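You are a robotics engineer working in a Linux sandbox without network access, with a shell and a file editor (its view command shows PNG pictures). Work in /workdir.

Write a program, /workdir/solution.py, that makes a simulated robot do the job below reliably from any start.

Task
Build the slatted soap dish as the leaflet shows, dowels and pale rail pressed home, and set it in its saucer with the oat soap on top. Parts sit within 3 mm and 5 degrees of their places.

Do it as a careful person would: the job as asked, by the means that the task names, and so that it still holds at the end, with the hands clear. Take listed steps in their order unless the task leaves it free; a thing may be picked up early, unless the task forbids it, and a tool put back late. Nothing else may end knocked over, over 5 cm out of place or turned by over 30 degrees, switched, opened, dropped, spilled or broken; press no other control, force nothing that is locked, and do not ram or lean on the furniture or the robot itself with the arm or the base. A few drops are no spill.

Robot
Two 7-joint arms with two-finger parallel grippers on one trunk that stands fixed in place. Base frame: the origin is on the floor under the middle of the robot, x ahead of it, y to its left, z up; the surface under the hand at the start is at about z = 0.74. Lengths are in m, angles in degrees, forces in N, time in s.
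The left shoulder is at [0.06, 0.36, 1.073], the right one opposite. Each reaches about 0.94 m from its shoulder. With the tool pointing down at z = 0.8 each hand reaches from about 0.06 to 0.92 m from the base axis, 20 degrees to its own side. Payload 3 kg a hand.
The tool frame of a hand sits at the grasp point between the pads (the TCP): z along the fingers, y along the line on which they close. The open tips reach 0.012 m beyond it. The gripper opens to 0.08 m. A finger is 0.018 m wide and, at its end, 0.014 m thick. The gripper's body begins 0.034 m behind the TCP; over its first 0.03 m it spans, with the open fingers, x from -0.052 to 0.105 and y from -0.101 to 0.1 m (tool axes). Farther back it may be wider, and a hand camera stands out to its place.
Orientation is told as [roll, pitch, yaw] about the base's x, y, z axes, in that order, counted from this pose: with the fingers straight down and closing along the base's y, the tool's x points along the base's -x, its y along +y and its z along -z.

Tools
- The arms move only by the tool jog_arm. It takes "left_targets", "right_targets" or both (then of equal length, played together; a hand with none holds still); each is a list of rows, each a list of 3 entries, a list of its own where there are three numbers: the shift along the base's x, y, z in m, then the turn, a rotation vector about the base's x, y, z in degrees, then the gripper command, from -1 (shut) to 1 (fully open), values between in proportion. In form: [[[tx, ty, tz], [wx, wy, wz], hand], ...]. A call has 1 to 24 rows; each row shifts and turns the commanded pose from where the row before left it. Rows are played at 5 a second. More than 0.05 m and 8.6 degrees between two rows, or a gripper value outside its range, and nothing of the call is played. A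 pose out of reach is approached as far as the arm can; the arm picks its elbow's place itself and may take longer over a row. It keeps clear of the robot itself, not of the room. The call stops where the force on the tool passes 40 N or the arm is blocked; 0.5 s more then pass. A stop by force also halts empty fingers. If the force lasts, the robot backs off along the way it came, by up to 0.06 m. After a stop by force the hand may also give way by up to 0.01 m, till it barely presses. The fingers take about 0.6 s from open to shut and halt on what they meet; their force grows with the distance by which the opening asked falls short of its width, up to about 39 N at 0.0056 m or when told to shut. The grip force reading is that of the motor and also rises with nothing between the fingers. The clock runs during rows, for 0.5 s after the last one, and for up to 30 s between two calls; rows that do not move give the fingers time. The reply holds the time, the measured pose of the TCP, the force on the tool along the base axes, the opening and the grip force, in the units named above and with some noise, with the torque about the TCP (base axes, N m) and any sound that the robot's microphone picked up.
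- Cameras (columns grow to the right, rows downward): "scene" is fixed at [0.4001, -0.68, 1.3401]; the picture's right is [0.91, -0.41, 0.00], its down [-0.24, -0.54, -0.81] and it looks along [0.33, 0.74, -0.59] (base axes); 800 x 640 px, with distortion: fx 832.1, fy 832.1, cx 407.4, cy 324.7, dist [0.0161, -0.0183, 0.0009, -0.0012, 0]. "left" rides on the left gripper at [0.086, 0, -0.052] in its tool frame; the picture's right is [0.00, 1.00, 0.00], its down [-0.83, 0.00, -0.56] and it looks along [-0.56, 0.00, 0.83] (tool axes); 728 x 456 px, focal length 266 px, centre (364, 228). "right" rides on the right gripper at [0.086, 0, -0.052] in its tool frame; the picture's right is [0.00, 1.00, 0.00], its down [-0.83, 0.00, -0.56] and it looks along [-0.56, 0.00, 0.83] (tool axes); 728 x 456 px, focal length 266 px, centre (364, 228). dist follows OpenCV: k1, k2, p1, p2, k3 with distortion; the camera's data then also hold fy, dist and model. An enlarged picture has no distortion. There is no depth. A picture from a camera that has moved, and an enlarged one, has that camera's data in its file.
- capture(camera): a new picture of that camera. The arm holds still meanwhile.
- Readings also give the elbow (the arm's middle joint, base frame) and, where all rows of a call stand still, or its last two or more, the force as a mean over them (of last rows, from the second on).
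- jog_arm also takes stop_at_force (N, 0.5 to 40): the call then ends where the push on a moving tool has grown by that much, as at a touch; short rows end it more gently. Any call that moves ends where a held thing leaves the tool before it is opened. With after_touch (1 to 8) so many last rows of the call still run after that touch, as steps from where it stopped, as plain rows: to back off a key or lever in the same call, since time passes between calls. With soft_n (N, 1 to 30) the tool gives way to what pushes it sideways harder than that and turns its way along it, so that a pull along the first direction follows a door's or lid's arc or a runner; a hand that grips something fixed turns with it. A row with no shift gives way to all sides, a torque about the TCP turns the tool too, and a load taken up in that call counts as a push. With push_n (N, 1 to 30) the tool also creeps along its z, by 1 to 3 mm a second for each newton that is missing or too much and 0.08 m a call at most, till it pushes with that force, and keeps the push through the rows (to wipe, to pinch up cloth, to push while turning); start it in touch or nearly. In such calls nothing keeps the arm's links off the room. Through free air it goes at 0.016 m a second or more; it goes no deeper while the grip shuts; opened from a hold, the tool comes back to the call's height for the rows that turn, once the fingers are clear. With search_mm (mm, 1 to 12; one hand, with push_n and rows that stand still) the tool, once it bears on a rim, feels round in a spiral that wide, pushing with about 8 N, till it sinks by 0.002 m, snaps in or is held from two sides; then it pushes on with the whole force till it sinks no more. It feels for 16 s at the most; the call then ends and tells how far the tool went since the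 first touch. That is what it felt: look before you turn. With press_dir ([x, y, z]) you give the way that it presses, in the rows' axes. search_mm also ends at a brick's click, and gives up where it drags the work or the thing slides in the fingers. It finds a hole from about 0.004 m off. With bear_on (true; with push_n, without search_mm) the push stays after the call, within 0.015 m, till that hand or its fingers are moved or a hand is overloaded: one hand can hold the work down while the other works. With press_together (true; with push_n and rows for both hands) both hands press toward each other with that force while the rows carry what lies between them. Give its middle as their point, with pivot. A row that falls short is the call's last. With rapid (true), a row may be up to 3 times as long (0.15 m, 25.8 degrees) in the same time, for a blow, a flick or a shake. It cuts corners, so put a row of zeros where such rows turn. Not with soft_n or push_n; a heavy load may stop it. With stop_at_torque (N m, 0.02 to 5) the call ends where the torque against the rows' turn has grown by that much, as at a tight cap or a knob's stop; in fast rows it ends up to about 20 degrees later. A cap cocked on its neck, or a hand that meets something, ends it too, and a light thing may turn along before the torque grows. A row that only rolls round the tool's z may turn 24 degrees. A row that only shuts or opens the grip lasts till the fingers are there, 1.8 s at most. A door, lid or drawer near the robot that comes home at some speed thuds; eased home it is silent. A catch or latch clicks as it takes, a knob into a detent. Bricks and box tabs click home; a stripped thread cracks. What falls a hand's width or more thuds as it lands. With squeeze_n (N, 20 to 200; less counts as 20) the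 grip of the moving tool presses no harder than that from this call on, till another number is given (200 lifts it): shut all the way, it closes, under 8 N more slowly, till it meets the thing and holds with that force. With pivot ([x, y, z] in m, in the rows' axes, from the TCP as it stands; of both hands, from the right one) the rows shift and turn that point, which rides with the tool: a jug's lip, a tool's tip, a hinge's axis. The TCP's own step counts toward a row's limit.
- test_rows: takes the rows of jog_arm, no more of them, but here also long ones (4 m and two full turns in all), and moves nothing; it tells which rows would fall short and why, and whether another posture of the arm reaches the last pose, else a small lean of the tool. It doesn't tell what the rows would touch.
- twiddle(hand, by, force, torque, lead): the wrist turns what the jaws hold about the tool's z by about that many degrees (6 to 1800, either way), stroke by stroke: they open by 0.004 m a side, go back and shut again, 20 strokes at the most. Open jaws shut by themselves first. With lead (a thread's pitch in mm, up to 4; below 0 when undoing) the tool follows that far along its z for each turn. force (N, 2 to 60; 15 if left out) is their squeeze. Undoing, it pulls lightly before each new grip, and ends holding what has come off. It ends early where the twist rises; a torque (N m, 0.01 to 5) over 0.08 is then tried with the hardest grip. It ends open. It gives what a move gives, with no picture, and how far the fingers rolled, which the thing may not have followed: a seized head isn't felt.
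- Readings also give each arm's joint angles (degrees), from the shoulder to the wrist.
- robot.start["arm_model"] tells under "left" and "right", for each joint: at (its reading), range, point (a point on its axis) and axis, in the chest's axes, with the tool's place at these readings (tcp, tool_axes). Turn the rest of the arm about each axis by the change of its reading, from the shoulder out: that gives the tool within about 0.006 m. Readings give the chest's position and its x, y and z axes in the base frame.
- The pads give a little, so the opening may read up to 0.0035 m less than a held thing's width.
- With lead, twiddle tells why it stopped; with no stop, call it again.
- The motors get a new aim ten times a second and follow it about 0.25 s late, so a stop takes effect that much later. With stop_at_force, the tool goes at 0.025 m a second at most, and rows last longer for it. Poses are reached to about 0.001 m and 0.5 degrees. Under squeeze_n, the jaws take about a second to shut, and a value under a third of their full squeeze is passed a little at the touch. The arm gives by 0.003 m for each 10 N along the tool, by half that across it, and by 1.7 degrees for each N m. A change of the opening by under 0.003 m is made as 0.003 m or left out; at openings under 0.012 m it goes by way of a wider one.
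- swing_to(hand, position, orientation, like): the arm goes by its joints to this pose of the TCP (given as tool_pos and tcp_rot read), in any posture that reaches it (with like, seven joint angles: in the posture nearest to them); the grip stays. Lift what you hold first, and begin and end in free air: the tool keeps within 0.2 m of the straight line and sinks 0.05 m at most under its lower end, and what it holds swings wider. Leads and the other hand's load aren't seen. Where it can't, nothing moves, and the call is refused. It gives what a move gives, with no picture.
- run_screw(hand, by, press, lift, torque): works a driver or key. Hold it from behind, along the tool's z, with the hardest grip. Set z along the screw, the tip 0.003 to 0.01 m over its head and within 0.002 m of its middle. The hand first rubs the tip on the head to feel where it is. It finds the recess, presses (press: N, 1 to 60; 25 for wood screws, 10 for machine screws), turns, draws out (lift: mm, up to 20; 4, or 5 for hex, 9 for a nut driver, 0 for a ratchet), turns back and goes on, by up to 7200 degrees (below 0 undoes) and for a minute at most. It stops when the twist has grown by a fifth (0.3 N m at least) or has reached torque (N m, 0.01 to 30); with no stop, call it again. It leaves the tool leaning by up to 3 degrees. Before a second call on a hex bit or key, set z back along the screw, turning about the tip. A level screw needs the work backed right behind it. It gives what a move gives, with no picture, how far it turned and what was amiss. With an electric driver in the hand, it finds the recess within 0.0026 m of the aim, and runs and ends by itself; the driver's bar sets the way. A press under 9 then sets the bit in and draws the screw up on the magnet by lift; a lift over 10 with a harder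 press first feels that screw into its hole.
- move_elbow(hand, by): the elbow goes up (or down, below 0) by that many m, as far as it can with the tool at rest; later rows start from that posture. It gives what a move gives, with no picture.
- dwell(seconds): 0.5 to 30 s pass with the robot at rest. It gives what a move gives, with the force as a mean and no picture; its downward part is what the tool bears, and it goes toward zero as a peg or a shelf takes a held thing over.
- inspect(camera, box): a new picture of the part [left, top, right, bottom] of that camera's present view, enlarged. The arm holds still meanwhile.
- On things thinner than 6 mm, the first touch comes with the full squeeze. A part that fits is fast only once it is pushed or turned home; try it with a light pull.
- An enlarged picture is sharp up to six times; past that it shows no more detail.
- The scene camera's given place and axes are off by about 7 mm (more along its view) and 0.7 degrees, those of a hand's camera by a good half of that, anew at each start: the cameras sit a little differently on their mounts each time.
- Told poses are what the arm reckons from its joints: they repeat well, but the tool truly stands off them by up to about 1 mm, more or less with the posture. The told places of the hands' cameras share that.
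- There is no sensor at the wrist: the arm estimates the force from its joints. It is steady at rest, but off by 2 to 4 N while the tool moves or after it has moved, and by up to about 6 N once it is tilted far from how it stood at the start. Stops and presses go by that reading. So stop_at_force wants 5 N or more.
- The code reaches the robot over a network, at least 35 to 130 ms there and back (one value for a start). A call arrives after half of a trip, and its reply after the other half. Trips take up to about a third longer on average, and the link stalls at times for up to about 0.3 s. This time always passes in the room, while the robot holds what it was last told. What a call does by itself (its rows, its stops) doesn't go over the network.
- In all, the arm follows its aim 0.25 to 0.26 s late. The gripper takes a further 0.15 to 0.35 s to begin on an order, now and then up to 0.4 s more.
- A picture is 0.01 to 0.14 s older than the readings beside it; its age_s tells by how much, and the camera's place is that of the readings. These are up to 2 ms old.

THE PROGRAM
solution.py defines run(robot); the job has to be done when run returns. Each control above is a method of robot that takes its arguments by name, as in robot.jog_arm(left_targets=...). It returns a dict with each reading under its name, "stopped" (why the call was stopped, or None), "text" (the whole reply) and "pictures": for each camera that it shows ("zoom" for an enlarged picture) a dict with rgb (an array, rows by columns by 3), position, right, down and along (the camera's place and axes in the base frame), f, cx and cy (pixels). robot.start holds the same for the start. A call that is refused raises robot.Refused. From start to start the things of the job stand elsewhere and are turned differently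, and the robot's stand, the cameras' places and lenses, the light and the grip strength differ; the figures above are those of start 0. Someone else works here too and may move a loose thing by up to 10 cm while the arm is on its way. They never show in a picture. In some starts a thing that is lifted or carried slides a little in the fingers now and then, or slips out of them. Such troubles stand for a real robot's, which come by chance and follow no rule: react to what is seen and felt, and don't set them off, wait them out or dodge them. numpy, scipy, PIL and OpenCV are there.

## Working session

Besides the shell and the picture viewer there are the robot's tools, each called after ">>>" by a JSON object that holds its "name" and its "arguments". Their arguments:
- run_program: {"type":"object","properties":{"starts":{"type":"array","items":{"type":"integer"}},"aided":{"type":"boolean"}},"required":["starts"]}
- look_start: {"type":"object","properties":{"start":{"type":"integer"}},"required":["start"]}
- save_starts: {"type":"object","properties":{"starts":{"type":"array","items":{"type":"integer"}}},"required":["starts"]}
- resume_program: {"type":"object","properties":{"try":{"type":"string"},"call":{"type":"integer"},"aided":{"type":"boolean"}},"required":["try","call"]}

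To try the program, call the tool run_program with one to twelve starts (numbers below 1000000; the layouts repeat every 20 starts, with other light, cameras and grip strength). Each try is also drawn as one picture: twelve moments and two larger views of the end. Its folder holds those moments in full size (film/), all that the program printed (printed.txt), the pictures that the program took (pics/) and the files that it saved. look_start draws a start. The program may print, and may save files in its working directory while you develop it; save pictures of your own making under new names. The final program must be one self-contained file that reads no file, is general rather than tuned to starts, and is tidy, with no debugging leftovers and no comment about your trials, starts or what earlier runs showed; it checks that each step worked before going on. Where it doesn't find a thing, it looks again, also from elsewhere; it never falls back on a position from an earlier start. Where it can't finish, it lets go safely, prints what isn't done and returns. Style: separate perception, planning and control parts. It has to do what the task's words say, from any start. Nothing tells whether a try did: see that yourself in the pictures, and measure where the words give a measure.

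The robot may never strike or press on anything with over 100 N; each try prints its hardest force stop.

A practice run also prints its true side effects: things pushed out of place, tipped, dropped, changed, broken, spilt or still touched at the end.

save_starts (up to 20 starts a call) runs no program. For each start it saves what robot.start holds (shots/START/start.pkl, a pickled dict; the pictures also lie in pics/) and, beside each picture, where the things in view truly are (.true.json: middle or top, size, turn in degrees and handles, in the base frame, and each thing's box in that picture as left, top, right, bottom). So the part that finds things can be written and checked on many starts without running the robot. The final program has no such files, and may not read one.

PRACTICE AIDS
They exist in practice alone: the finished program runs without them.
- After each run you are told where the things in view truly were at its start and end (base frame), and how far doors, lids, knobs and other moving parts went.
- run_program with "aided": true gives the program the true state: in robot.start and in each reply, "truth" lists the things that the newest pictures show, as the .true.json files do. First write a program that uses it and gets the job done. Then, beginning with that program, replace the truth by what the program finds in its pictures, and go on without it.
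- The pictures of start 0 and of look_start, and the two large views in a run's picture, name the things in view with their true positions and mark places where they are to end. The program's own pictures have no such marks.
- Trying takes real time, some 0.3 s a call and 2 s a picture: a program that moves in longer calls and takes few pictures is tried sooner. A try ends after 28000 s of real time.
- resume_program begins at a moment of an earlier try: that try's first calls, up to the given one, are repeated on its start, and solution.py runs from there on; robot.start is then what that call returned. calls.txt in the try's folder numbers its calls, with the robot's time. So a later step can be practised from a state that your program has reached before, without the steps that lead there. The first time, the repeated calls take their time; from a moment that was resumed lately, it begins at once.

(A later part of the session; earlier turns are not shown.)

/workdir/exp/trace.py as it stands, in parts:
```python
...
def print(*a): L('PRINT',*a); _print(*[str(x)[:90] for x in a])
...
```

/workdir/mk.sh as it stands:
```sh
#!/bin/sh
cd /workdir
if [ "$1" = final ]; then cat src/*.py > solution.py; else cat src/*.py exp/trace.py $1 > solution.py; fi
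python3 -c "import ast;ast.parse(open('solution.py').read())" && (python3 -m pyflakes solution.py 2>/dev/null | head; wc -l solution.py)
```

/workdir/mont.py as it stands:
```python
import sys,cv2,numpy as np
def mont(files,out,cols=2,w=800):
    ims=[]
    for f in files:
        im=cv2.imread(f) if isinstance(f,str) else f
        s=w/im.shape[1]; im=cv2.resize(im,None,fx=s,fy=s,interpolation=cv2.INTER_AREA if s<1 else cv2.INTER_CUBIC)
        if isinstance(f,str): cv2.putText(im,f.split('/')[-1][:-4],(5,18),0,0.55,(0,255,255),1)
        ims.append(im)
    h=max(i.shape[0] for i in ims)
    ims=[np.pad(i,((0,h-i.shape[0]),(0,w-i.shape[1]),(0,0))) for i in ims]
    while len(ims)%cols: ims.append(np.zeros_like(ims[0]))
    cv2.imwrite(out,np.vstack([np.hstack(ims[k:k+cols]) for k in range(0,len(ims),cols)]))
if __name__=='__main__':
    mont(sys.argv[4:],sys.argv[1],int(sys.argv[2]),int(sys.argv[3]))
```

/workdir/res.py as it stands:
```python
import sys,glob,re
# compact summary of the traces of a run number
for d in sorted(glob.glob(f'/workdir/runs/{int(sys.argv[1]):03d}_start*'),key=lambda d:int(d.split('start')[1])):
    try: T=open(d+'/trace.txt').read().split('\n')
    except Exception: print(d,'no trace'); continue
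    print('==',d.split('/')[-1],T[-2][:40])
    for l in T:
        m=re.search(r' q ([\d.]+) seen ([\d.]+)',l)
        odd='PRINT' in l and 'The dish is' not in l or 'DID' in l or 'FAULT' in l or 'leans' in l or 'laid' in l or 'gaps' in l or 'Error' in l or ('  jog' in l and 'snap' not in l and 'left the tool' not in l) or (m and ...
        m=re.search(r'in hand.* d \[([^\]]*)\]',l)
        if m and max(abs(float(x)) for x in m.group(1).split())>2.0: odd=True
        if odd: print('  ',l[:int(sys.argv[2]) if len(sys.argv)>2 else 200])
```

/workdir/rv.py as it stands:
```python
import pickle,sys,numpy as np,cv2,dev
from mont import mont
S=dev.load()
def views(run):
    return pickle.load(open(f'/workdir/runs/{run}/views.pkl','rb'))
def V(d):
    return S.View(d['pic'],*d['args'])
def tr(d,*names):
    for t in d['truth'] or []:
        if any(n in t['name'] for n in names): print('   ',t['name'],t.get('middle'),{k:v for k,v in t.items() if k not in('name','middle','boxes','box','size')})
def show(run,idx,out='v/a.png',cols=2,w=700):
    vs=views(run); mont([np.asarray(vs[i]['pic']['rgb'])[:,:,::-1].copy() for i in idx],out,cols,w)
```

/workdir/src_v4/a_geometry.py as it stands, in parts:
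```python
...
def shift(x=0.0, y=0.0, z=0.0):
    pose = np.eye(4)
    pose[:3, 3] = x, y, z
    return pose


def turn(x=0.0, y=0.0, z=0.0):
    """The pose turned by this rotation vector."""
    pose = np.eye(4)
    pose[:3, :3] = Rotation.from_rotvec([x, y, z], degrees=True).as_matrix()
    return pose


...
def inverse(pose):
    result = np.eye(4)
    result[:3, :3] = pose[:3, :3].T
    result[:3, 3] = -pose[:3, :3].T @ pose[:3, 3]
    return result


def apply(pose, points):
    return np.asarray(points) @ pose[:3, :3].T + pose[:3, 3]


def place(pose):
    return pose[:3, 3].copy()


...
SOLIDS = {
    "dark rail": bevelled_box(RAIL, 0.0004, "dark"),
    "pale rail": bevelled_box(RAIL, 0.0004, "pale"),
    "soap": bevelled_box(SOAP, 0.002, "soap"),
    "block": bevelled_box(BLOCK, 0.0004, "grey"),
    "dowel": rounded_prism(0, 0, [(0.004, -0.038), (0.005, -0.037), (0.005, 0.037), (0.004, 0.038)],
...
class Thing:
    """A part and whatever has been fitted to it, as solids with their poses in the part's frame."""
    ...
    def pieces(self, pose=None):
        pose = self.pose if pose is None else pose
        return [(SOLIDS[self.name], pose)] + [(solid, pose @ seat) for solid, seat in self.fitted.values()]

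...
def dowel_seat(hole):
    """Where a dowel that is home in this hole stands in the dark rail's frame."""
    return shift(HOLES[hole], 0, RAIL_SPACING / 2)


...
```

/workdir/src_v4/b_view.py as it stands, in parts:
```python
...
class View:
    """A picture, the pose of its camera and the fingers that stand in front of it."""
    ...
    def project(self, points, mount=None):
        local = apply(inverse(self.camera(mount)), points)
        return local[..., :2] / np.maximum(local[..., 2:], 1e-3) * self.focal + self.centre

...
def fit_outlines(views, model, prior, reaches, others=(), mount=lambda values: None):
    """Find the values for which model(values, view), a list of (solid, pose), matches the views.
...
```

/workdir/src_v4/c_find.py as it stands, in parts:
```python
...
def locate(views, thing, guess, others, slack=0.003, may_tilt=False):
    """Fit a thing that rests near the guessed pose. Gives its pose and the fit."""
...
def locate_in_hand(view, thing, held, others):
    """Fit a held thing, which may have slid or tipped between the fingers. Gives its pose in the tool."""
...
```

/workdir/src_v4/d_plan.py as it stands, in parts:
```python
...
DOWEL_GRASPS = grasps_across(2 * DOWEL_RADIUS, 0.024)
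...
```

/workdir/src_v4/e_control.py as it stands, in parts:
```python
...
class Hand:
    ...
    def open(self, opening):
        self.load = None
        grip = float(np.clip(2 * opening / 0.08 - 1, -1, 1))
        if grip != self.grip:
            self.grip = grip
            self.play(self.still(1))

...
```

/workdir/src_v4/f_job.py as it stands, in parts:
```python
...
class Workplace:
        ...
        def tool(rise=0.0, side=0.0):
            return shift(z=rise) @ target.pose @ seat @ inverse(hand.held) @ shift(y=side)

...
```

View /workdir/runs/030_start100/film.png

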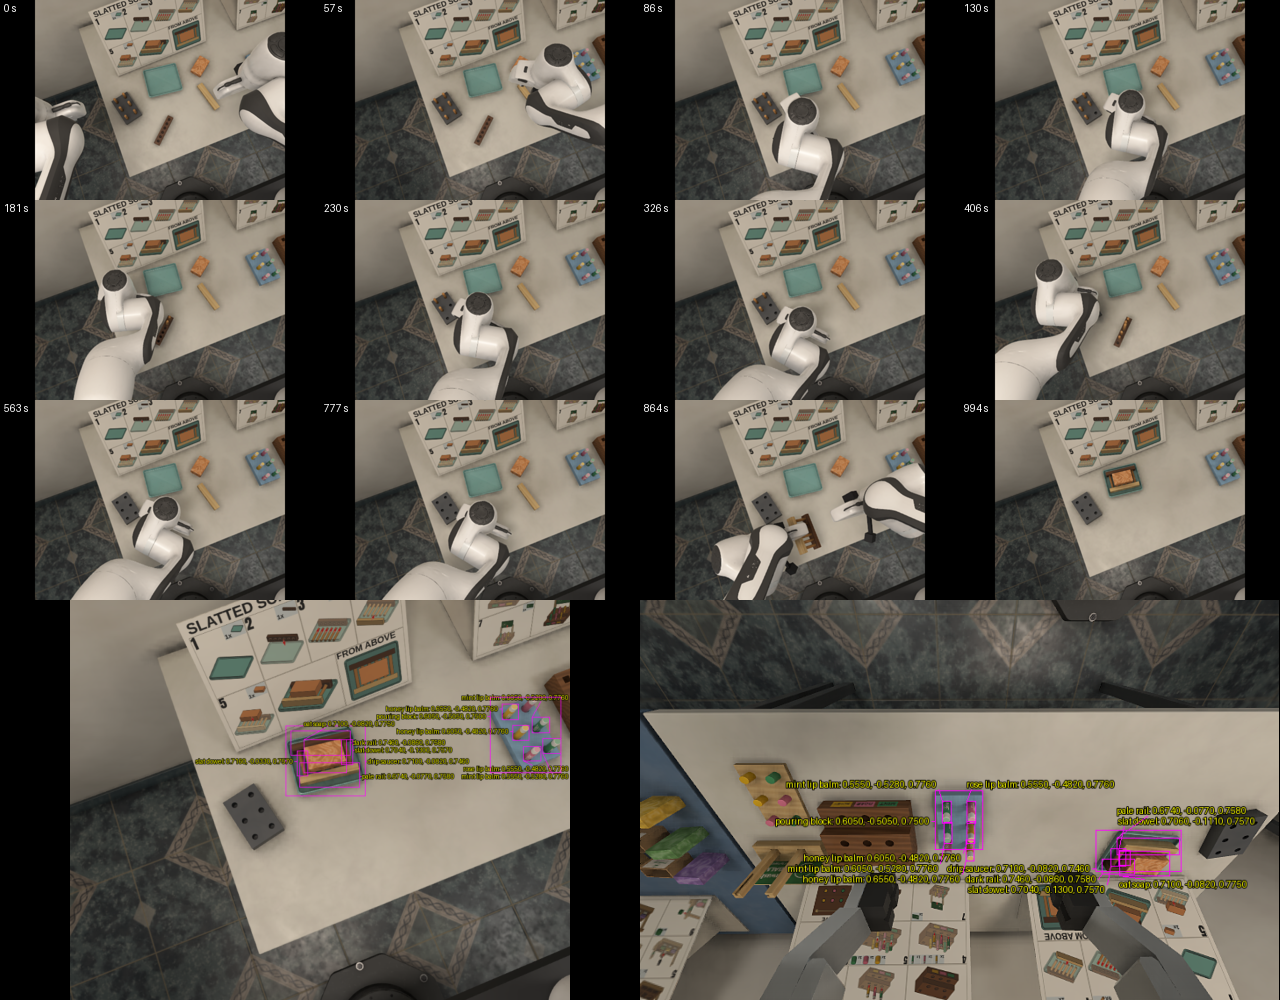

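```bash
cd /workdir && ./mk.sh
```

```text
1810 solution.py
```

>>> {"name": "run_program", "arguments": {"starts": [100,105], "aided": true}}

```text
start 100: the program ran to its end; ended at 542 s after 370 calls; force stops 0; side effects: none; picture: runs/031_start100/film.png
truly, at the start (base frame, m): drip saucer middle [0.709, -0.082, 0.746], turned -97.0 degrees; dark rail middle [0.507, -0.008, 0.747], turned 131.0 degrees; oat soap middle [0.706, -0.255, 0.753], turned 127.0 degrees; slat dowel middle [0.605, 0.112, 0.783], turned 103.0 degrees; slat dowel middle [0.613, 0.073, 0.783], turned 103.0 degrees; slat dowel middle [0.644, 0.121, 0.783], turned 103.0 degrees; slat dowel middle [0.652, 0.082, 0.783], turned 103.0 degrees; slat dowel middle [0.683, 0.13, 0.783], turned 103.0 degrees; slat dowel middle [0.692, 0.091, 0.783], turned 103.0 degrees; pale rail middle [0.571, -0.235, 0.747], turned 12.0 degrees; rose lip balm middle [0.555, -0.482, 0.776], turned -125.0 degrees; honey lip balm middle [0.605, -0.482, 0.776], turned -25.0 degrees; dowel block middle [0.648, 0.102, 0.752], turned -77.0 degrees; honey lip balm middle [0.655, -0.482, 0.776], turned -100.0 degrees; mint lip balm middle [0.555, -0.528, 0.776], turned -75.0 degrees; mint lip balm middle [0.605, -0.528, 0.776], turned -150.0 degrees
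truly, at the end (base frame, m): drip saucer middle [0.71, -0.082, 0.746], turned -97.0 degrees; dark rail middle [0.745, -0.085, 0.757], turned -96.0 degrees; oat soap middle [0.71, -0.081, 0.775], turned 84.0 degrees; slat dowel middle [0.712, -0.052, 0.757], turned -96.0 degrees; slat dowel middle [0.714, -0.033, 0.757], turned -96.0 degrees; slat dowel middle [0.708, -0.091, 0.757], turned -96.0 degrees; slat dowel middle [0.71, -0.072, 0.757], turned -96.0 degrees; slat dowel middle [0.704, -0.13, 0.757], turned -96.0 degrees; slat dowel middle [0.706, -0.111, 0.757], turned -96.0 degrees; pale rail middle [0.673, -0.078, 0.757], turned -96.0 degrees; rose lip balm middle [0.555, -0.482, 0.776], turned -125.0 degrees; mint lip balm middle [0.555, -0.528, 0.776], turned -75.0 degrees; honey lip balm middle [0.605, -0.482, 0.776], turned -25.0 degrees; mint lip balm middle [0.605, -0.528, 0.776], turned -150.0 degrees; pouring block middle [0.605, -0.505, 0.75], turned -90.0 degrees; honey lip balm middle [0.655, -0.482, 0.776], turned -100.0 degrees
The dish is built and lies in its saucer with the soap.

start 105: the program ran to its end; ended at 651 s after 423 calls; force stops 0; side effects: none; picture: runs/031_start105/film.png
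truly, at the start (base frame, m): drip saucer middle [0.587, -0.054, 0.746], turned 39.0 degrees; dark rail middle [0.411, 0.005, 0.747], turned -22.0 degrees; oat soap middle [0.601, -0.26, 0.753], turned -122.0 degrees; slat dowel middle [0.397, 0.122, 0.783], turned 91.0 degrees; slat dowel middle [0.398, 0.082, 0.783], turned 91.0 degrees; slat dowel middle [0.437, 0.123, 0.783], turned 91.0 degrees; slat dowel middle [0.438, 0.083, 0.783], turned 91.0 degrees; slat dowel middle [0.477, 0.123, 0.783], turned 91.0 degrees; slat dowel middle [0.478, 0.083, 0.783], turned 91.0 degrees; pale rail middle [0.408, -0.17, 0.747], turned 40.0 degrees; rose lip balm middle [0.505, -0.382, 0.776], turned -125.0 degrees; honey lip balm middle [0.555, -0.382, 0.776], turned -25.0 degrees; honey lip balm middle [0.605, -0.382, 0.776], turned -100.0 degrees; mint lip balm middle [0.505, -0.428, 0.776], turned -75.0 degrees; dowel block middle [0.437, 0.103, 0.752], turned -89.0 degrees; mint lip balm middle [0.555, -0.428, 0.776], turned -150.0 degrees
truly, at the end (base frame, m): drip saucer middle [0.587, -0.054, 0.746], turned 39.0 degrees; dark rail middle [0.61, -0.082, 0.758], turned 40.0 degrees; oat soap middle [0.588, -0.053, 0.775], turned -140.0 degrees; slat dowel middle [0.595, -0.048, 0.757], turned -139.0 degrees; slat dowel middle [0.55, -0.085, 0.757], turned -140.0 degrees; slat dowel middle [0.61, -0.035, 0.757], turned -139.0 degrees; slat dowel middle [0.565, -0.072, 0.757], turned -140.0 degrees; slat dowel middle [0.625, -0.023, 0.757], turned -139.0 degrees; slat dowel middle [0.58, -0.06, 0.757], turned -140.0 degrees; pale rail middle [0.564, -0.026, 0.758], turned -140.0 degrees; mint lip balm middle [0.505, -0.428, 0.776], turned -75.0 degrees;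 rose lip balm middle [0.505, -0.382, 0.776], turned -125.0 degrees; mint lip balm middle [0.555, -0.428, 0.776], turned -150.0 degrees; honey lip balm middle [0.555, -0.382, 0.776], turned -25.0 degrees; pouring block middle [0.555, -0.405, 0.75], turned -90.0 degrees; rose lip balm middle [0.605, -0.428, 0.776], turned -50.0 degrees
fit the pale rail: the pale rail is not where it was
The dish is built and lies in its saucer with the soap.
```

```bash
cd /workdir && cp final_v4.py solution.py && python3 res.py 31 150 | cut -c1-155 | head -60
```

```text
== 031_start100 [370 542s] cpu 26.030599183
   [236 341s]   leans [ 0.6  0.4  0.1 -0.  -0.3 -0.2] [-0.  -0.3 -0.4 -0.3 -0.2 -0.1] [0.9 1.  1.  1.  1.  1. ]
   [267 386s]   gaps [-0.2 -0.2] 1.0
   [289 428s]   DID hand_over []
   [301 448s]   DID put_away []
   [333 490s]   laid [0.0013 1.0556] [ 0.1748 43.1289]
   [367 535s]   laid [0.0013 1.1257] [0.0008 0.0969]
== 031_start105 [423 651s] cpu 38.712690656
   [134 226s]   in hand dowel v 24 [ 0.2 -0.2 47.6] d [-0.   0.3 23.6 -0.2 -0.5  0. ] q 1.0 seen 0.79
   [169 275s]   DID press_dowel [2, (0.0, 0.0)]
   [230 369s]   leans [-0.3  0.1 -0.  -0.7  0.   0.1] [-0.1 -0.2  0.  -0.2 -0.2  0. ] [1. 1. 1. 1. 1. 1.]
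   [235 381s]   locate pale rail v 35 [ 0.4076 -0.1695  0.7475] 39.9 d [0. 0. 0.] q 0.0 seen 1.0
   [235 381s]   locate pale rail v 35 [ 0.4248 -0.1719  0.7475] 41.5 d [17.2 -2.3  1.6] q 0.39 seen 1.0
   [235 381s] PRINT fit the pale rail: the pale rail is not where it was
   [245 397s]   DID look_again []
   [279 460s]   gaps [0.2 0.2] 0.94
   [299 495s]   DID hand_over []
   [327 530s]   laid [0.0024 0.0573] [ 0.2056 18.6516]
   [357 566s]   laid [0.0024 0.2923] [ 0.2083 18.3508]
   [391 607s]   laid [0.0014 0.3926] [ 0.2081 18.1922]
   [420 645s]   laid [0.0012 0.4986] [0.0005 0.1694]
```

```bash
cd /workdir/runs/030_start100 && sed -n 1,3p calls.txt | cut -c1-200 && wc -l calls.txt && sed -n 95,150p calls.txt | cut -c1-110 && ls pics/*.png | tr '\n' ' ' | sed 's/pics\///g; s/.png//g'
```

```text
1 1.0 s jog_arm
2 3.8 s jog_arm
3 4.8 s jog_arm
644 calls.txt
95 163.8 s jog_arm
96 164.8 s jog_arm
97 165.8 s jog_arm
98 166.8 s jog_arm
99 167.8 s jog_arm
100 168.8 s jog_arm
101 169.8 s jog_arm
102 171.2 s jog_arm
103 172.2 s jog_arm
104 173.8 s jog_arm
105 176.8 s jog_arm
106 176.9 s capture
107 178.0 s jog_arm
108 180.6 s jog_arm
109 181.8 s jog_arm
110 183.2 s jog_arm
111 185.0 s jog_arm
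112 186.8 s jog_arm
113 186.9 s inspect
114 189.0 s jog_arm
115 189.1 s inspect
116 190.9 s jog_arm
117 191.9 s jog_arm
118 192.9 s jog_arm
119 193.9 s jog_arm
120 194.9 s jog_arm
121 195.9 s jog_arm
122 196.9 s jog_arm
123 198.1 s jog_arm
124 199.9 s jog_arm
125 200.9 s jog_arm
126 205.1 s jog_arm
127 205.1 s inspect
128 207.3 s jog_arm
129 207.4 s inspect
130 209.2 s jog_arm
131 210.2 s jog_arm
132 211.2 s jog_arm
133 212.2 s jog_arm
134 213.2 s jog_arm
135 214.2 s jog_arm
136 215.2 s jog_arm
137 216.2 s jog_arm
138 217.2 s jog_arm
139 218.2 s jog_arm
140 219.2 s jog_arm
141 220.3 s jog_arm
142 222.2 s jog_arm
143 223.3 s jog_arm
144 227.4 s jog_arm
145 227.5 s inspect
146 230.1 s jog_arm
147 230.2 s inspect
148 232.2 s jog_arm
149 233.2 s jog_arm
150 234.2 s jog_arm
000_left 000_right 000_scene 006_left 009_left 012_left 014_left 020_right 023_right 026_right 028_right 031_right 033_right 037_right 044_left 047_left 049_left 054_left 063_zoom 065_zoom 089_left 097_zoom 099_zoom 127_left 135_zoom 137_zoom 151_zoom 153_zoom 170_zoom 173_zoom 190_right 192_right 195_right 198_right 206_zoom 208_zoom 225_left 249_left 256_zoom 259_zoom 282_left 289_zoom 291_zoom 314_left 321_zoom 323_zoom 344_right 348_left 364_left 382_right 398_right 402_left 417_left 435_right 439_left 458_right 463_left 480_left 483_left 485_left 488_left 492_right 495_left 513_right 516_left 533_right 537_left 554_right 558_right 564_right 566_right 586_right 590_left 598_left 603_right 612_right 630_right 638_right 640_right 658_right 663_right 671_right 673_right 693_right 
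```

```bash
cd /workdir && P=runs/030_start100/pics && python3 mont.py v/a.png 4 450 $P/135_zoom.png $P/137_zoom.png $P/151_zoom.png $P/153_zoom.png $P/170_zoom.png $P/173_zoom.png $P/206_zoom.png $P/208_zoom.png $P/344_right.png $P/382_right.png $P/435_right.png $P/554_right.png; cat $P/137_zoom.json
```

```text
{"position": [0.4707, 0.0621, 0.8747], "right": [0.746, 0.6658, 0.0111], "down": [0.5455, -0.6206, 0.5632], "along": [0.3819, -0.4142, -0.8262], "f": 377.9, "cx": 364.0, "cy": 154.1, "age_s": 0.12}
```

View /workdir/v/a.png

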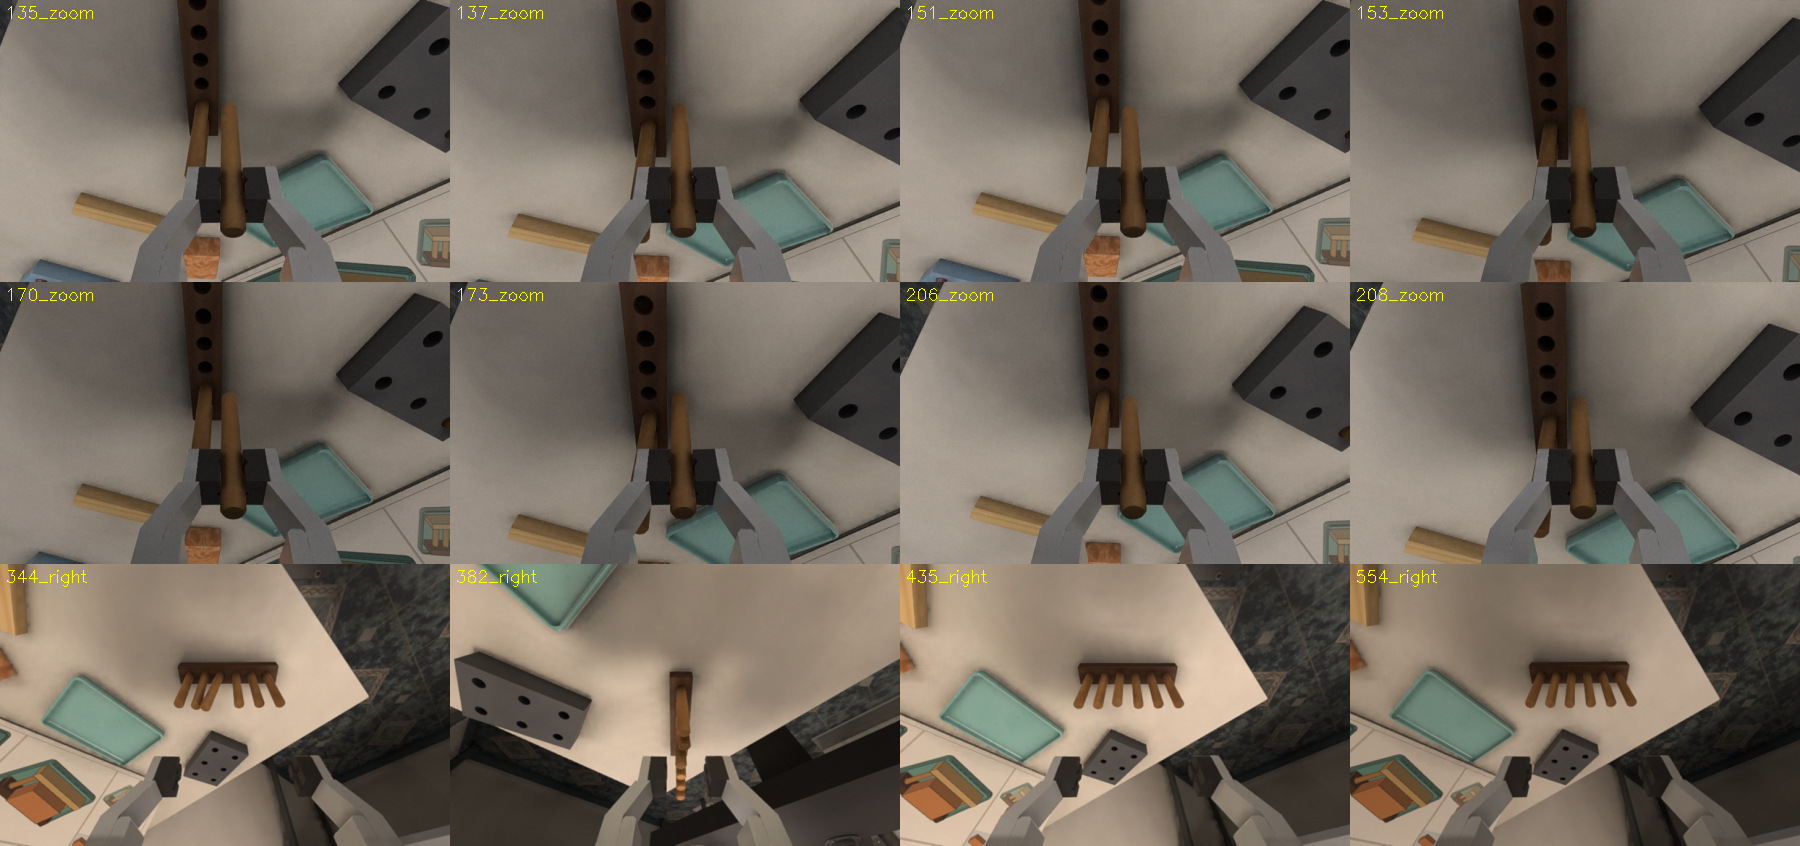

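```bash
cd /workdir && cat > t.py <<'EOF'
from rv import *
import json
vs=views('031_start100')
ref=[v for v in vs if abs(v['pic']['f']-377.9)<1][0]; rv=V(ref)
CAM=S.inverse(rv.tool)@rv.told; mount=rv.mount; white=rv.white
print(mount, S.place(CAM))
def load(n):
    j=json.load(open(f'runs/030_start100/pics/{n}.json')); j['rgb']=cv2.imread(f'runs/030_start100/pics/{n}.png')[:,:,::-1]
    v=S.View(j,np.eye(4),0.01,mount,white); return S.View(j,v.told@S.inverse(CAM),0.01,mount,white)
d=S.Thing('dowel',None); held0=S.inverse(S.DOWEL_GRASPS[0].tool)
def att(v,guess,prior,reach=0.005):
    pose=lambda x:S.shift(*x[:3])@S.turn(*x[3:6])@guess
    f=S.fit_outlines([v],lambda x,_:d.pieces(v.tool@pose(x)),prior,(reach,0.003,0.0012,0.0007),[])
    return pose(f.values),f
def desc(p): 
    tip=S.apply(p,[0,0,-0.038])*1e3; return f"tip end {tip.round(1)} lean {np.degrees(np.arctan2(-p[0,2],-p[2,2])):.1f} x@tcp {1e3*(p[0,3]-p[2,3]*p[0,2]/p[2,2]):.1f}"
h=held0; ims=[]
for n in '063 065 097 099 135 137 151 153 170 173 206 208 256 259'.split():
    v=load(n+'_zoom')
    if n in('063','097','135','256'): h=held0
    h,f=S.locate_in_hand(v,d,h,[])
    p,g=att(v,held0,[0.0005,0.001,0.004,0.2,5,0.3],0.008)
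    print(n,'tool tilt %.1f'%np.degrees(np.arccos(-v.tool[2,2])),'| now:',desc(h),round(f.quality,2),'| loose:',desc(p),round(g.quality,2))
EOF
python3 t.py
```

```text
[-0.0046 -0.002  -0.0077 -0.0841  0.5443 -0.3944] [ 0.0856  0.0001 -0.0519]
063 tool tilt 0.2 | now: tip end [-0.4 -0.2 62.1] lean -0.2 x@tcp -0.2 0.97 | loose: tip end [-0.5 -0.2 62.1] lean -0.4 x@tcp -0.1 0.97
065 tool tilt 0.2 | now: tip end [-0.5 -0.2 62.2] lean -0.3 x@tcp -0.2 1.0 | loose: tip end [-0.5 -0.2 62.1] lean -0.4 x@tcp -0.1 1.0
097 tool tilt 0.4 | now: tip end [-0.3  0.  62.3] lean -0.3 x@tcp 0.0 1.0 | loose: tip end [-0.4  0.1 62.4] lean -0.3 x@tcp -0.1 1.0
099 tool tilt 0.3 | now: tip end [-0.4  0.  62.3] lean -0.3 x@tcp -0.1 1.0 | loose: tip end [-0.4  0.  62.4] lean -0.3 x@tcp -0.1 1.0
135 tool tilt 0.2 | now: tip end [-0.1 -0.3 62. ] lean 0.0 x@tcp -0.2 1.0 | loose: tip end [-0.1 -0.3 61.9] lean -0.0 x@tcp -0.0 1.0
137 tool tilt 0.6 | now: tip end [-0.1 -0.2 62. ] lean 0.1 x@tcp -0.2 1.0 | loose: tip end [-0.1 -0.2 61.9] lean -0.0 x@tcp -0.1 1.0
151 tool tilt 0.5 | now: tip end [-2.9 -0.1 62.4] lean -1.2 x@tcp -1.5 1.0 | loose: tip end [-2.7 -0.1 61.7] lean -2.4 x@tcp -0.1 1.0
153 tool tilt 0.7 | now: tip end [-3.3 -0.1 62.5] lean -1.4 x@tcp -1.7 1.0 | loose: tip end [-2.7 -0.1 61.7] lean -2.4 x@tcp -0.1 1.0
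170 tool tilt 1.4 | now: tip end [-6.4 -0.  63.1] lean -3.1 x@tcp -3.1 0.96 | loose: tip end [-5.9 -0.1 61.5] lean -5.4 x@tcp -0.1 1.0
173 tool tilt 4.7 | now: tip end [-7.2  0.  63.3] lean -3.6 x@tcp -3.3 1.0 | loose: tip end [-6.  -0.  61.5] lean -5.4 x@tcp -0.2 1.0
206 tool tilt 4.6 | now: tip end [-10.5   0.1  63.6] lean -5.2 x@tcp -4.7 0.98 | loose: tip end [-9.1 -0.  61. ] lean -8.3 x@tcp -0.2 1.0
208 tool tilt 7.4 | now: tip end [-11.3   0.1  63.7] lean -5.8 x@tcp -4.9 1.0 | loose: tip end [-9.1 -0.  60.9] lean -8.3 x@tcp -0.2 1.0
256 tool tilt 0.2 | now: tip end [-0.7  0.  62.1] lean -0.2 x@tcp -0.4 1.0 | loose: tip end [-0.6  0.1 62. ] lean -0.5 x@tcp -0.1 1.0
259 tool tilt 0.3 | now: tip end [-0.8  0.  62.2] lean -0.3 x@tcp -0.5 1.0 | loose: tip end [-0.7 -0.  61.9] lean -0.6 x@tcp -0.1 1.0
```

```bash
cd /workdir && cat > l100.py <<'EOF'
from rv import *
import json
vs=views('031_start100')
ref=[v for v in vs if abs(v['pic']['f']-377.9)<1][0]; rv=V(ref)
CAM=S.inverse(rv.tool)@rv.told; mount=rv.mount; white=rv.white
def load(n,op=0.01):
    j=json.load(open(f'runs/030_start100/pics/{n}.json')); j['rgb']=cv2.imread(f'runs/030_start100/pics/{n}.png')[:,:,::-1]
    v=S.View(j,np.eye(4),0.01,mount,white); return S.View(j,v.told@S.inverse(CAM),op,mount,white)
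EOF
cat > t.py <<'EOF'
from l100 import *
d=S.Thing('dowel',None); held0=S.inverse(S.DOWEL_GRASPS[0].tool)
r=S.Thing('dark rail',S.shift(0.507,-0.008,0.7475)@S.turn(z=131-180))
ims=[]
for n,k in (('063',0),('065',0),('097',1),('099',1),('135',2),('137',2),('151',2),('153',2)):
    v=load(n+'_zoom'); r.fitted={h:(S.SOLIDS['dowel'],S.dowel_seat(h)) for h in range(5,5-k,-1)}
    oth=d.pieces(v.tool@held0)
    p,f=S.locate([v],r,r.pose,oth)
    print(n,S.place(S.inverse(r.pose)@p)*1e3,f.support.round(2),f.seen.round(2),'tool in rail',(S.place(S.inverse(p)@v.tool)*1e3).round(1)); r.pose=p
    K=4; im=cv2.resize(np.clip((v.rgb/v.white)**0.6*230,0,255).astype(np.uint8)[:,:,::-1],None,fx=K,fy=K,interpolation=cv2.INTER_CUBIC)
    a=np.linspace(0,2*np.pi,24)
    for x in S.HOLES:
        for q in v.project(S.apply(p,np.c_[x+0.0056*np.cos(a),0.0056*np.sin(a),0*a+0.0075])): cv2.circle(im,tuple(int(t) for t in (q+.5)*K),2,(0,255,0),-1)
    for q in v.project(S.apply(p,np.c_[0*a+0.0635,np.linspace(-.0125,.0125,24),0*a+0.0075])): cv2.circle(im,tuple(int(t) for t in (q+.5)*K),2,(0,255,255),-1)
    c=int(v.project(S.apply(p,[0.02,0,0.0075]))[0]*K)
    ims.append(im[:290*K,c-50*K:c+50*K])
mont(ims[2:],'v/a.png',6,300)
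EOF
python3 t.py
```

```text
063 [-0.7669  0.3249  0.    ] [1.] [0.52] tool in rail [ 49.   20.3 100.1]
065 [ 0.2674 -0.213   0.    ] [1.] [0.54] tool in rail [48.8 20.  75. ]
097 [ 0.0334 -0.4227  0.    ] [0.99 0.98] [0.58 0.33] tool in rail [29.6 20.9 99.9]
099 [ 0.235  -0.0594  0.    ] [1. 1.] [0.59 0.17] tool in rail [27.4 20.  75. ]
135 [-0.2753 -0.2129  0.    ] [1. 1. 1.] [0.66 0.11 0.19] tool in rail [ 9.8 20.6 99.5]
137 [-0.5194 -0.0041  0.    ] [1. 1. 1.] [0.65 0.04 0.19] tool in rail [10.1 20.6 75.3]
151 [-3.3501  0.5711  0.    ] [0.99 1.   0.97] [0.65 0.12 0.21] tool in rail [12.3 19.5 98.6]
153 [-0.8467 -0.245   0.    ] [0.93 1.   1.  ] [0.62 0.04 0.11] tool in rail [ 9.1 20.1 75.4]
```

View /workdir/v/a.png

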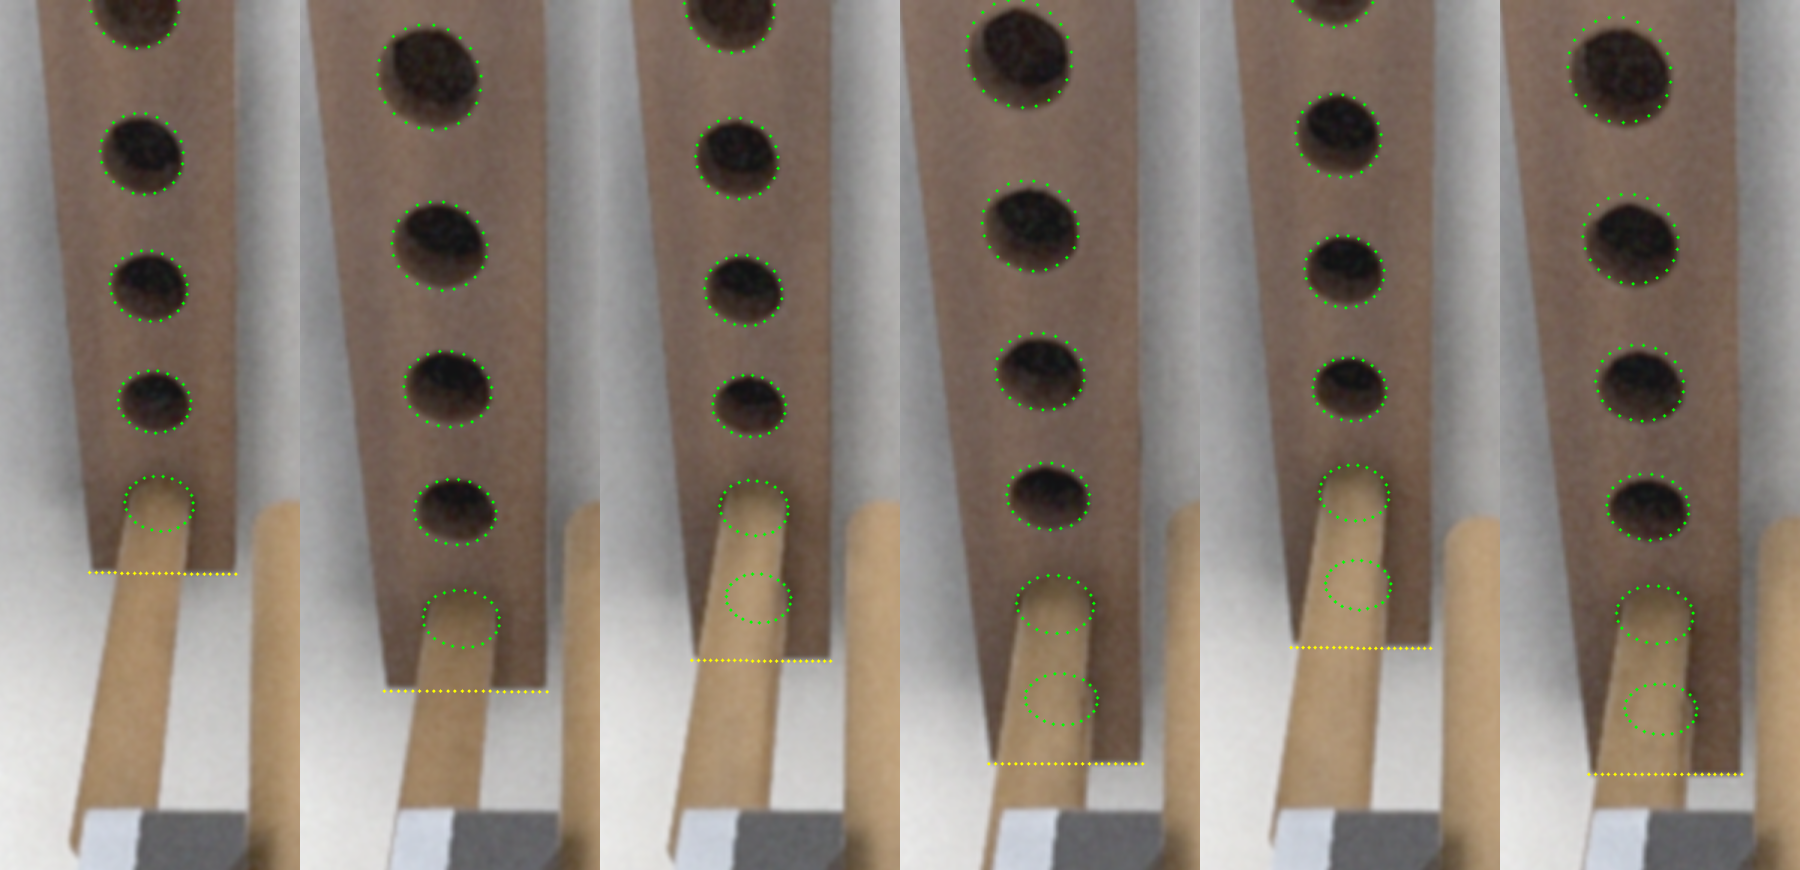

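```bash
cd /workdir && cat > solution.py <<'EOF'
import pickle
def run(robot):
    s=robot.start
    print({k:s[k] for k in s if k.startswith('left_') and 'joint' not in k and 'elbow' not in k})
    r=robot.inspect(camera='left',box=[300,180,428,300])
    for t in r.get('truth') or []:
        if t['name']=='dark rail' or t['name']=='slat dowel' and t['centre'][1]<0.06: print(t['name'],t['centre'],t['tilt'])
EOF
```

```text
(no output)
```

>>> {"name": "resume_program", "arguments": {"try": "030_start100", "call": 116, "aided": true}}

```text
start 100: the program ran to its end; ended at 191 s after 1 calls; force stops 0; side effects: dish dowel is still touched; picture: runs/032_start100/film.png
truly, at the start (base frame, m): drip saucer middle [0.709, -0.082, 0.746], turned -97.0 degrees; dark rail middle [0.507, -0.008, 0.747], turned 131.0 degrees; oat soap middle [0.706, -0.255, 0.753], turned 127.0 degrees; slat dowel middle [0.605, 0.112, 0.783], turned 103.0 degrees; slat dowel middle [0.613, 0.073, 0.783], turned 103.0 degrees; slat dowel middle [0.644, 0.121, 0.783], turned 103.0 degrees; slat dowel middle [0.652, 0.082, 0.783], turned 103.0 degrees; slat dowel middle [0.683, 0.13, 0.783], turned 103.0 degrees; slat dowel middle [0.692, 0.091, 0.783], turned 103.0 degrees; pale rail middle [0.571, -0.235, 0.747], turned 12.0 degrees; rose lip balm middle [0.555, -0.482, 0.776], turned -125.0 degrees; honey lip balm middle [0.605, -0.482, 0.776], turned -25.0 degrees; dowel block middle [0.648, 0.102, 0.752], turned -77.0 degrees; honey lip balm middle [0.655, -0.482, 0.776], turned -100.0 degrees; mint lip balm middle [0.555, -0.528, 0.776], turned -75.0 degrees; mint lip balm middle [0.605, -0.528, 0.776], turned -150.0 degrees
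truly, at the end (base frame, m): drip saucer middle [0.709, -0.082, 0.746], turned -97.0 degrees; dark rail middle [0.506, -0.008, 0.747], turned 131.0 degrees; oat soap middle [0.706, -0.255, 0.753], turned 127.0 degrees; slat dowel middle [0.526, -0.03, 0.784], turned 82.0 degrees; slat dowel middle [0.539, -0.045, 0.784], turned 83.0 degrees; slat dowel middle [0.644, 0.121, 0.783], turned 103.0 degrees; slat dowel middle [0.512, -0.015, 0.796], turned 82.0 degrees; slat dowel middle [0.683, 0.13, 0.783], turned 103.0 degrees; slat dowel middle [0.692, 0.091, 0.783], turned 103.0 degrees; pale rail middle [0.571, -0.235, 0.747], turned 12.0 degrees; dowel block middle [0.648, 0.102, 0.752], turned -77.0 degrees; rose lip balm middle [0.555, -0.482, 0.776], turned -125.0 degrees; mint lip balm middle [0.555, -0.528, 0.776], turned -75.0 degrees; honey lip balm middle [0.605, -0.482, 0.776], turned -25.0 degrees; mint lip balm middle [0.605, -0.528, 0.776], turned -150.0 degrees; leaflet middle [0.9, -0.118, 0.873], turned -88.0 degrees
{'left_tool_pos': [0.5121, -0.0145, 0.82], 'left_tcp_rot': [0.2, -0.3, -48.7], 'left_ft_force': [1.2, -0.8, 0.9], 'left_torque': [0.09, 0.13, 0.03], 'left_opening': 0.0099, 'left_grip_force': 41.2}
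dark rail [0.506, -0.008, 0.747] 0
slat dowel [0.526, -0.03, 0.784] 0
slat dowel [0.539, -0.045, 0.784] 0
slat dowel [0.512, -0.015, 0.796] 0
```

>>> {"name": "resume_program", "arguments": {"try": "030_start100", "call": 122, "aided": true}}

```text
start 100: the program ran to its end; ended at 197 s after 1 calls; force stops 0; side effects: dish dowel is still touched; picture: runs/033_start100/film.png
truly, at the start (base frame, m): drip saucer middle [0.709, -0.082, 0.746], turned -97.0 degrees; dark rail middle [0.507, -0.008, 0.747], turned 131.0 degrees; oat soap middle [0.706, -0.255, 0.753], turned 127.0 degrees; slat dowel middle [0.605, 0.112, 0.783], turned 103.0 degrees; slat dowel middle [0.613, 0.073, 0.783], turned 103.0 degrees; slat dowel middle [0.644, 0.121, 0.783], turned 103.0 degrees; slat dowel middle [0.652, 0.082, 0.783], turned 103.0 degrees; slat dowel middle [0.683, 0.13, 0.783], turned 103.0 degrees; slat dowel middle [0.692, 0.091, 0.783], turned 103.0 degrees; pale rail middle [0.571, -0.235, 0.747], turned 12.0 degrees; rose lip balm middle [0.555, -0.482, 0.776], turned -125.0 degrees; honey lip balm middle [0.605, -0.482, 0.776], turned -25.0 degrees; dowel block middle [0.648, 0.102, 0.752], turned -77.0 degrees; honey lip balm middle [0.655, -0.482, 0.776], turned -100.0 degrees; mint lip balm middle [0.555, -0.528, 0.776], turned -75.0 degrees; mint lip balm middle [0.605, -0.528, 0.776], turned -150.0 degrees
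truly, at the end (base frame, m): drip saucer middle [0.709, -0.082, 0.746], turned -97.0 degrees; dark rail middle [0.504, -0.005, 0.747], turned 131.0 degrees; oat soap middle [0.706, -0.255, 0.753], turned 127.0 degrees; slat dowel middle [0.523, -0.027, 0.784], turned 82.0 degrees; slat dowel middle [0.536, -0.042, 0.784], turned 83.0 degrees; slat dowel middle [0.644, 0.121, 0.783], turned 103.0 degrees; slat dowel middle [0.513, -0.016, 0.793], turned 81.0 degrees; slat dowel middle [0.683, 0.13, 0.783], turned 103.0 degrees; slat dowel middle [0.692, 0.091, 0.783], turned 103.0 degrees; pale rail middle [0.571, -0.235, 0.747], turned 12.0 degrees; dowel block middle [0.648, 0.102, 0.752], turned -77.0 degrees; rose lip balm middle [0.555, -0.482, 0.776], turned -125.0 degrees; mint lip balm middle [0.555, -0.528, 0.776], turned -75.0 degrees; honey lip balm middle [0.605, -0.482, 0.776], turned -25.0 degrees; mint lip balm middle [0.605, -0.528, 0.776], turned -150.0 degrees; leaflet middle [0.9, -0.118, 0.873], turned -88.0 degrees
{'left_tool_pos': [0.5125, -0.0147, 0.8165], 'left_tcp_rot': [0.2, -0.4, -48.2], 'left_ft_force': [-0.9, 2.6, 11.8], 'left_torque': [0.01, 0.07, 0.06], 'left_opening': 0.0099, 'left_grip_force': 41.2}
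dark rail [0.504, -0.005, 0.747] 0
slat dowel [0.523, -0.027, 0.784] 0
slat dowel [0.536, -0.042, 0.784] 0
slat dowel [0.513, -0.016, 0.793] 3
```

>>> {"name": "resume_program", "arguments": {"try": "030_start100", "call": 123, "aided": true}}

```text
start 100: the program ran to its end; ended at 198 s after 1 calls; force stops 0; side effects: dish dowel is still touched; picture: runs/034_start100/film.png
truly, at the start (base frame, m): drip saucer middle [0.709, -0.082, 0.746], turned -97.0 degrees; dark rail middle [0.507, -0.008, 0.747], turned 131.0 degrees; oat soap middle [0.706, -0.255, 0.753], turned 127.0 degrees; slat dowel middle [0.605, 0.112, 0.783], turned 103.0 degrees; slat dowel middle [0.613, 0.073, 0.783], turned 103.0 degrees; slat dowel middle [0.644, 0.121, 0.783], turned 103.0 degrees; slat dowel middle [0.652, 0.082, 0.783], turned 103.0 degrees; slat dowel middle [0.683, 0.13, 0.783], turned 103.0 degrees; slat dowel middle [0.692, 0.091, 0.783], turned 103.0 degrees; pale rail middle [0.571, -0.235, 0.747], turned 12.0 degrees; rose lip balm middle [0.555, -0.482, 0.776], turned -125.0 degrees; honey lip balm middle [0.605, -0.482, 0.776], turned -25.0 degrees; dowel block middle [0.648, 0.102, 0.752], turned -77.0 degrees; honey lip balm middle [0.655, -0.482, 0.776], turned -100.0 degrees; mint lip balm middle [0.555, -0.528, 0.776], turned -75.0 degrees; mint lip balm middle [0.605, -0.528, 0.776], turned -150.0 degrees
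truly, at the end (base frame, m): drip saucer middle [0.709, -0.082, 0.746], turned -97.0 degrees; dark rail middle [0.504, -0.005, 0.747], turned 131.0 degrees; oat soap middle [0.706, -0.255, 0.753], turned 127.0 degrees; slat dowel middle [0.523, -0.027, 0.784], turned 82.0 degrees; slat dowel middle [0.536, -0.042, 0.784], turned 83.0 degrees; slat dowel middle [0.644, 0.121, 0.783], turned 103.0 degrees; slat dowel middle [0.513, -0.016, 0.793], turned 81.0 degrees; slat dowel middle [0.683, 0.13, 0.783], turned 103.0 degrees; slat dowel middle [0.692, 0.091, 0.783], turned 103.0 degrees; pale rail middle [0.571, -0.235, 0.747], turned 12.0 degrees; dowel block middle [0.648, 0.102, 0.752], turned -77.0 degrees; rose lip balm middle [0.555, -0.482, 0.776], turned -125.0 degrees; mint lip balm middle [0.555, -0.528, 0.776], turned -75.0 degrees; honey lip balm middle [0.605, -0.482, 0.776], turned -25.0 degrees; mint lip balm middle [0.605, -0.528, 0.776], turned -150.0 degrees; leaflet middle [0.9, -0.118, 0.873], turned -88.0 degrees
{'left_tool_pos': [0.5126, -0.0149, 0.8165], 'left_tcp_rot': [0.2, -0.3, -48.2], 'left_ft_force': [-0.3, 0.4, 2.4], 'left_torque': [0.02, -0.02, 0.09], 'left_opening': 0.0099, 'left_grip_force': 41.2}
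dark rail [0.504, -0.005, 0.747] 0
slat dowel [0.523, -0.027, 0.784] 0
slat dowel [0.536, -0.042, 0.784] 0
slat dowel [0.513, -0.016, 0.793] 3
```

```bash
cd /workdir && cp final_v4.py solution.py; ls -d runs/03[2-9]*; ls runs/03[2-9]*/pics
```

```text
runs/032_start100
runs/033_start100
runs/034_start100
runs/032_start100/pics:
141_zoom.json
141_zoom.png

runs/033_start100/pics:
148_zoom.json
148_zoom.png

runs/034_start100/pics:
150_zoom.json
150_zoom.png
```

```bash
cd /workdir && md5sum solution.py final_v4.py && wc -l solution.py && diff -r src src_v4 && echo same_src; ls
```

```text
e450f4e200c072e241ca709eefff7015  solution.py
e450f4e200c072e241ca709eefff7015  final_v4.py
1751 solution.py
same_src
col.py
dev.py
ed.py
exp
final_v4.py
held.py
l100.py
lay.py
lean.py
meas.py
mk.sh
mont.py
off.py
pics
q.py
res.py
runs
rv.py
shots
solution.py
src
src_v1
src_v2
src_v3
src_v4
start0
sv.py
t.py
t1.py
t2.py
t3.py
t4.py
t5.py
t6.py
t7.py
t8.py
v
```

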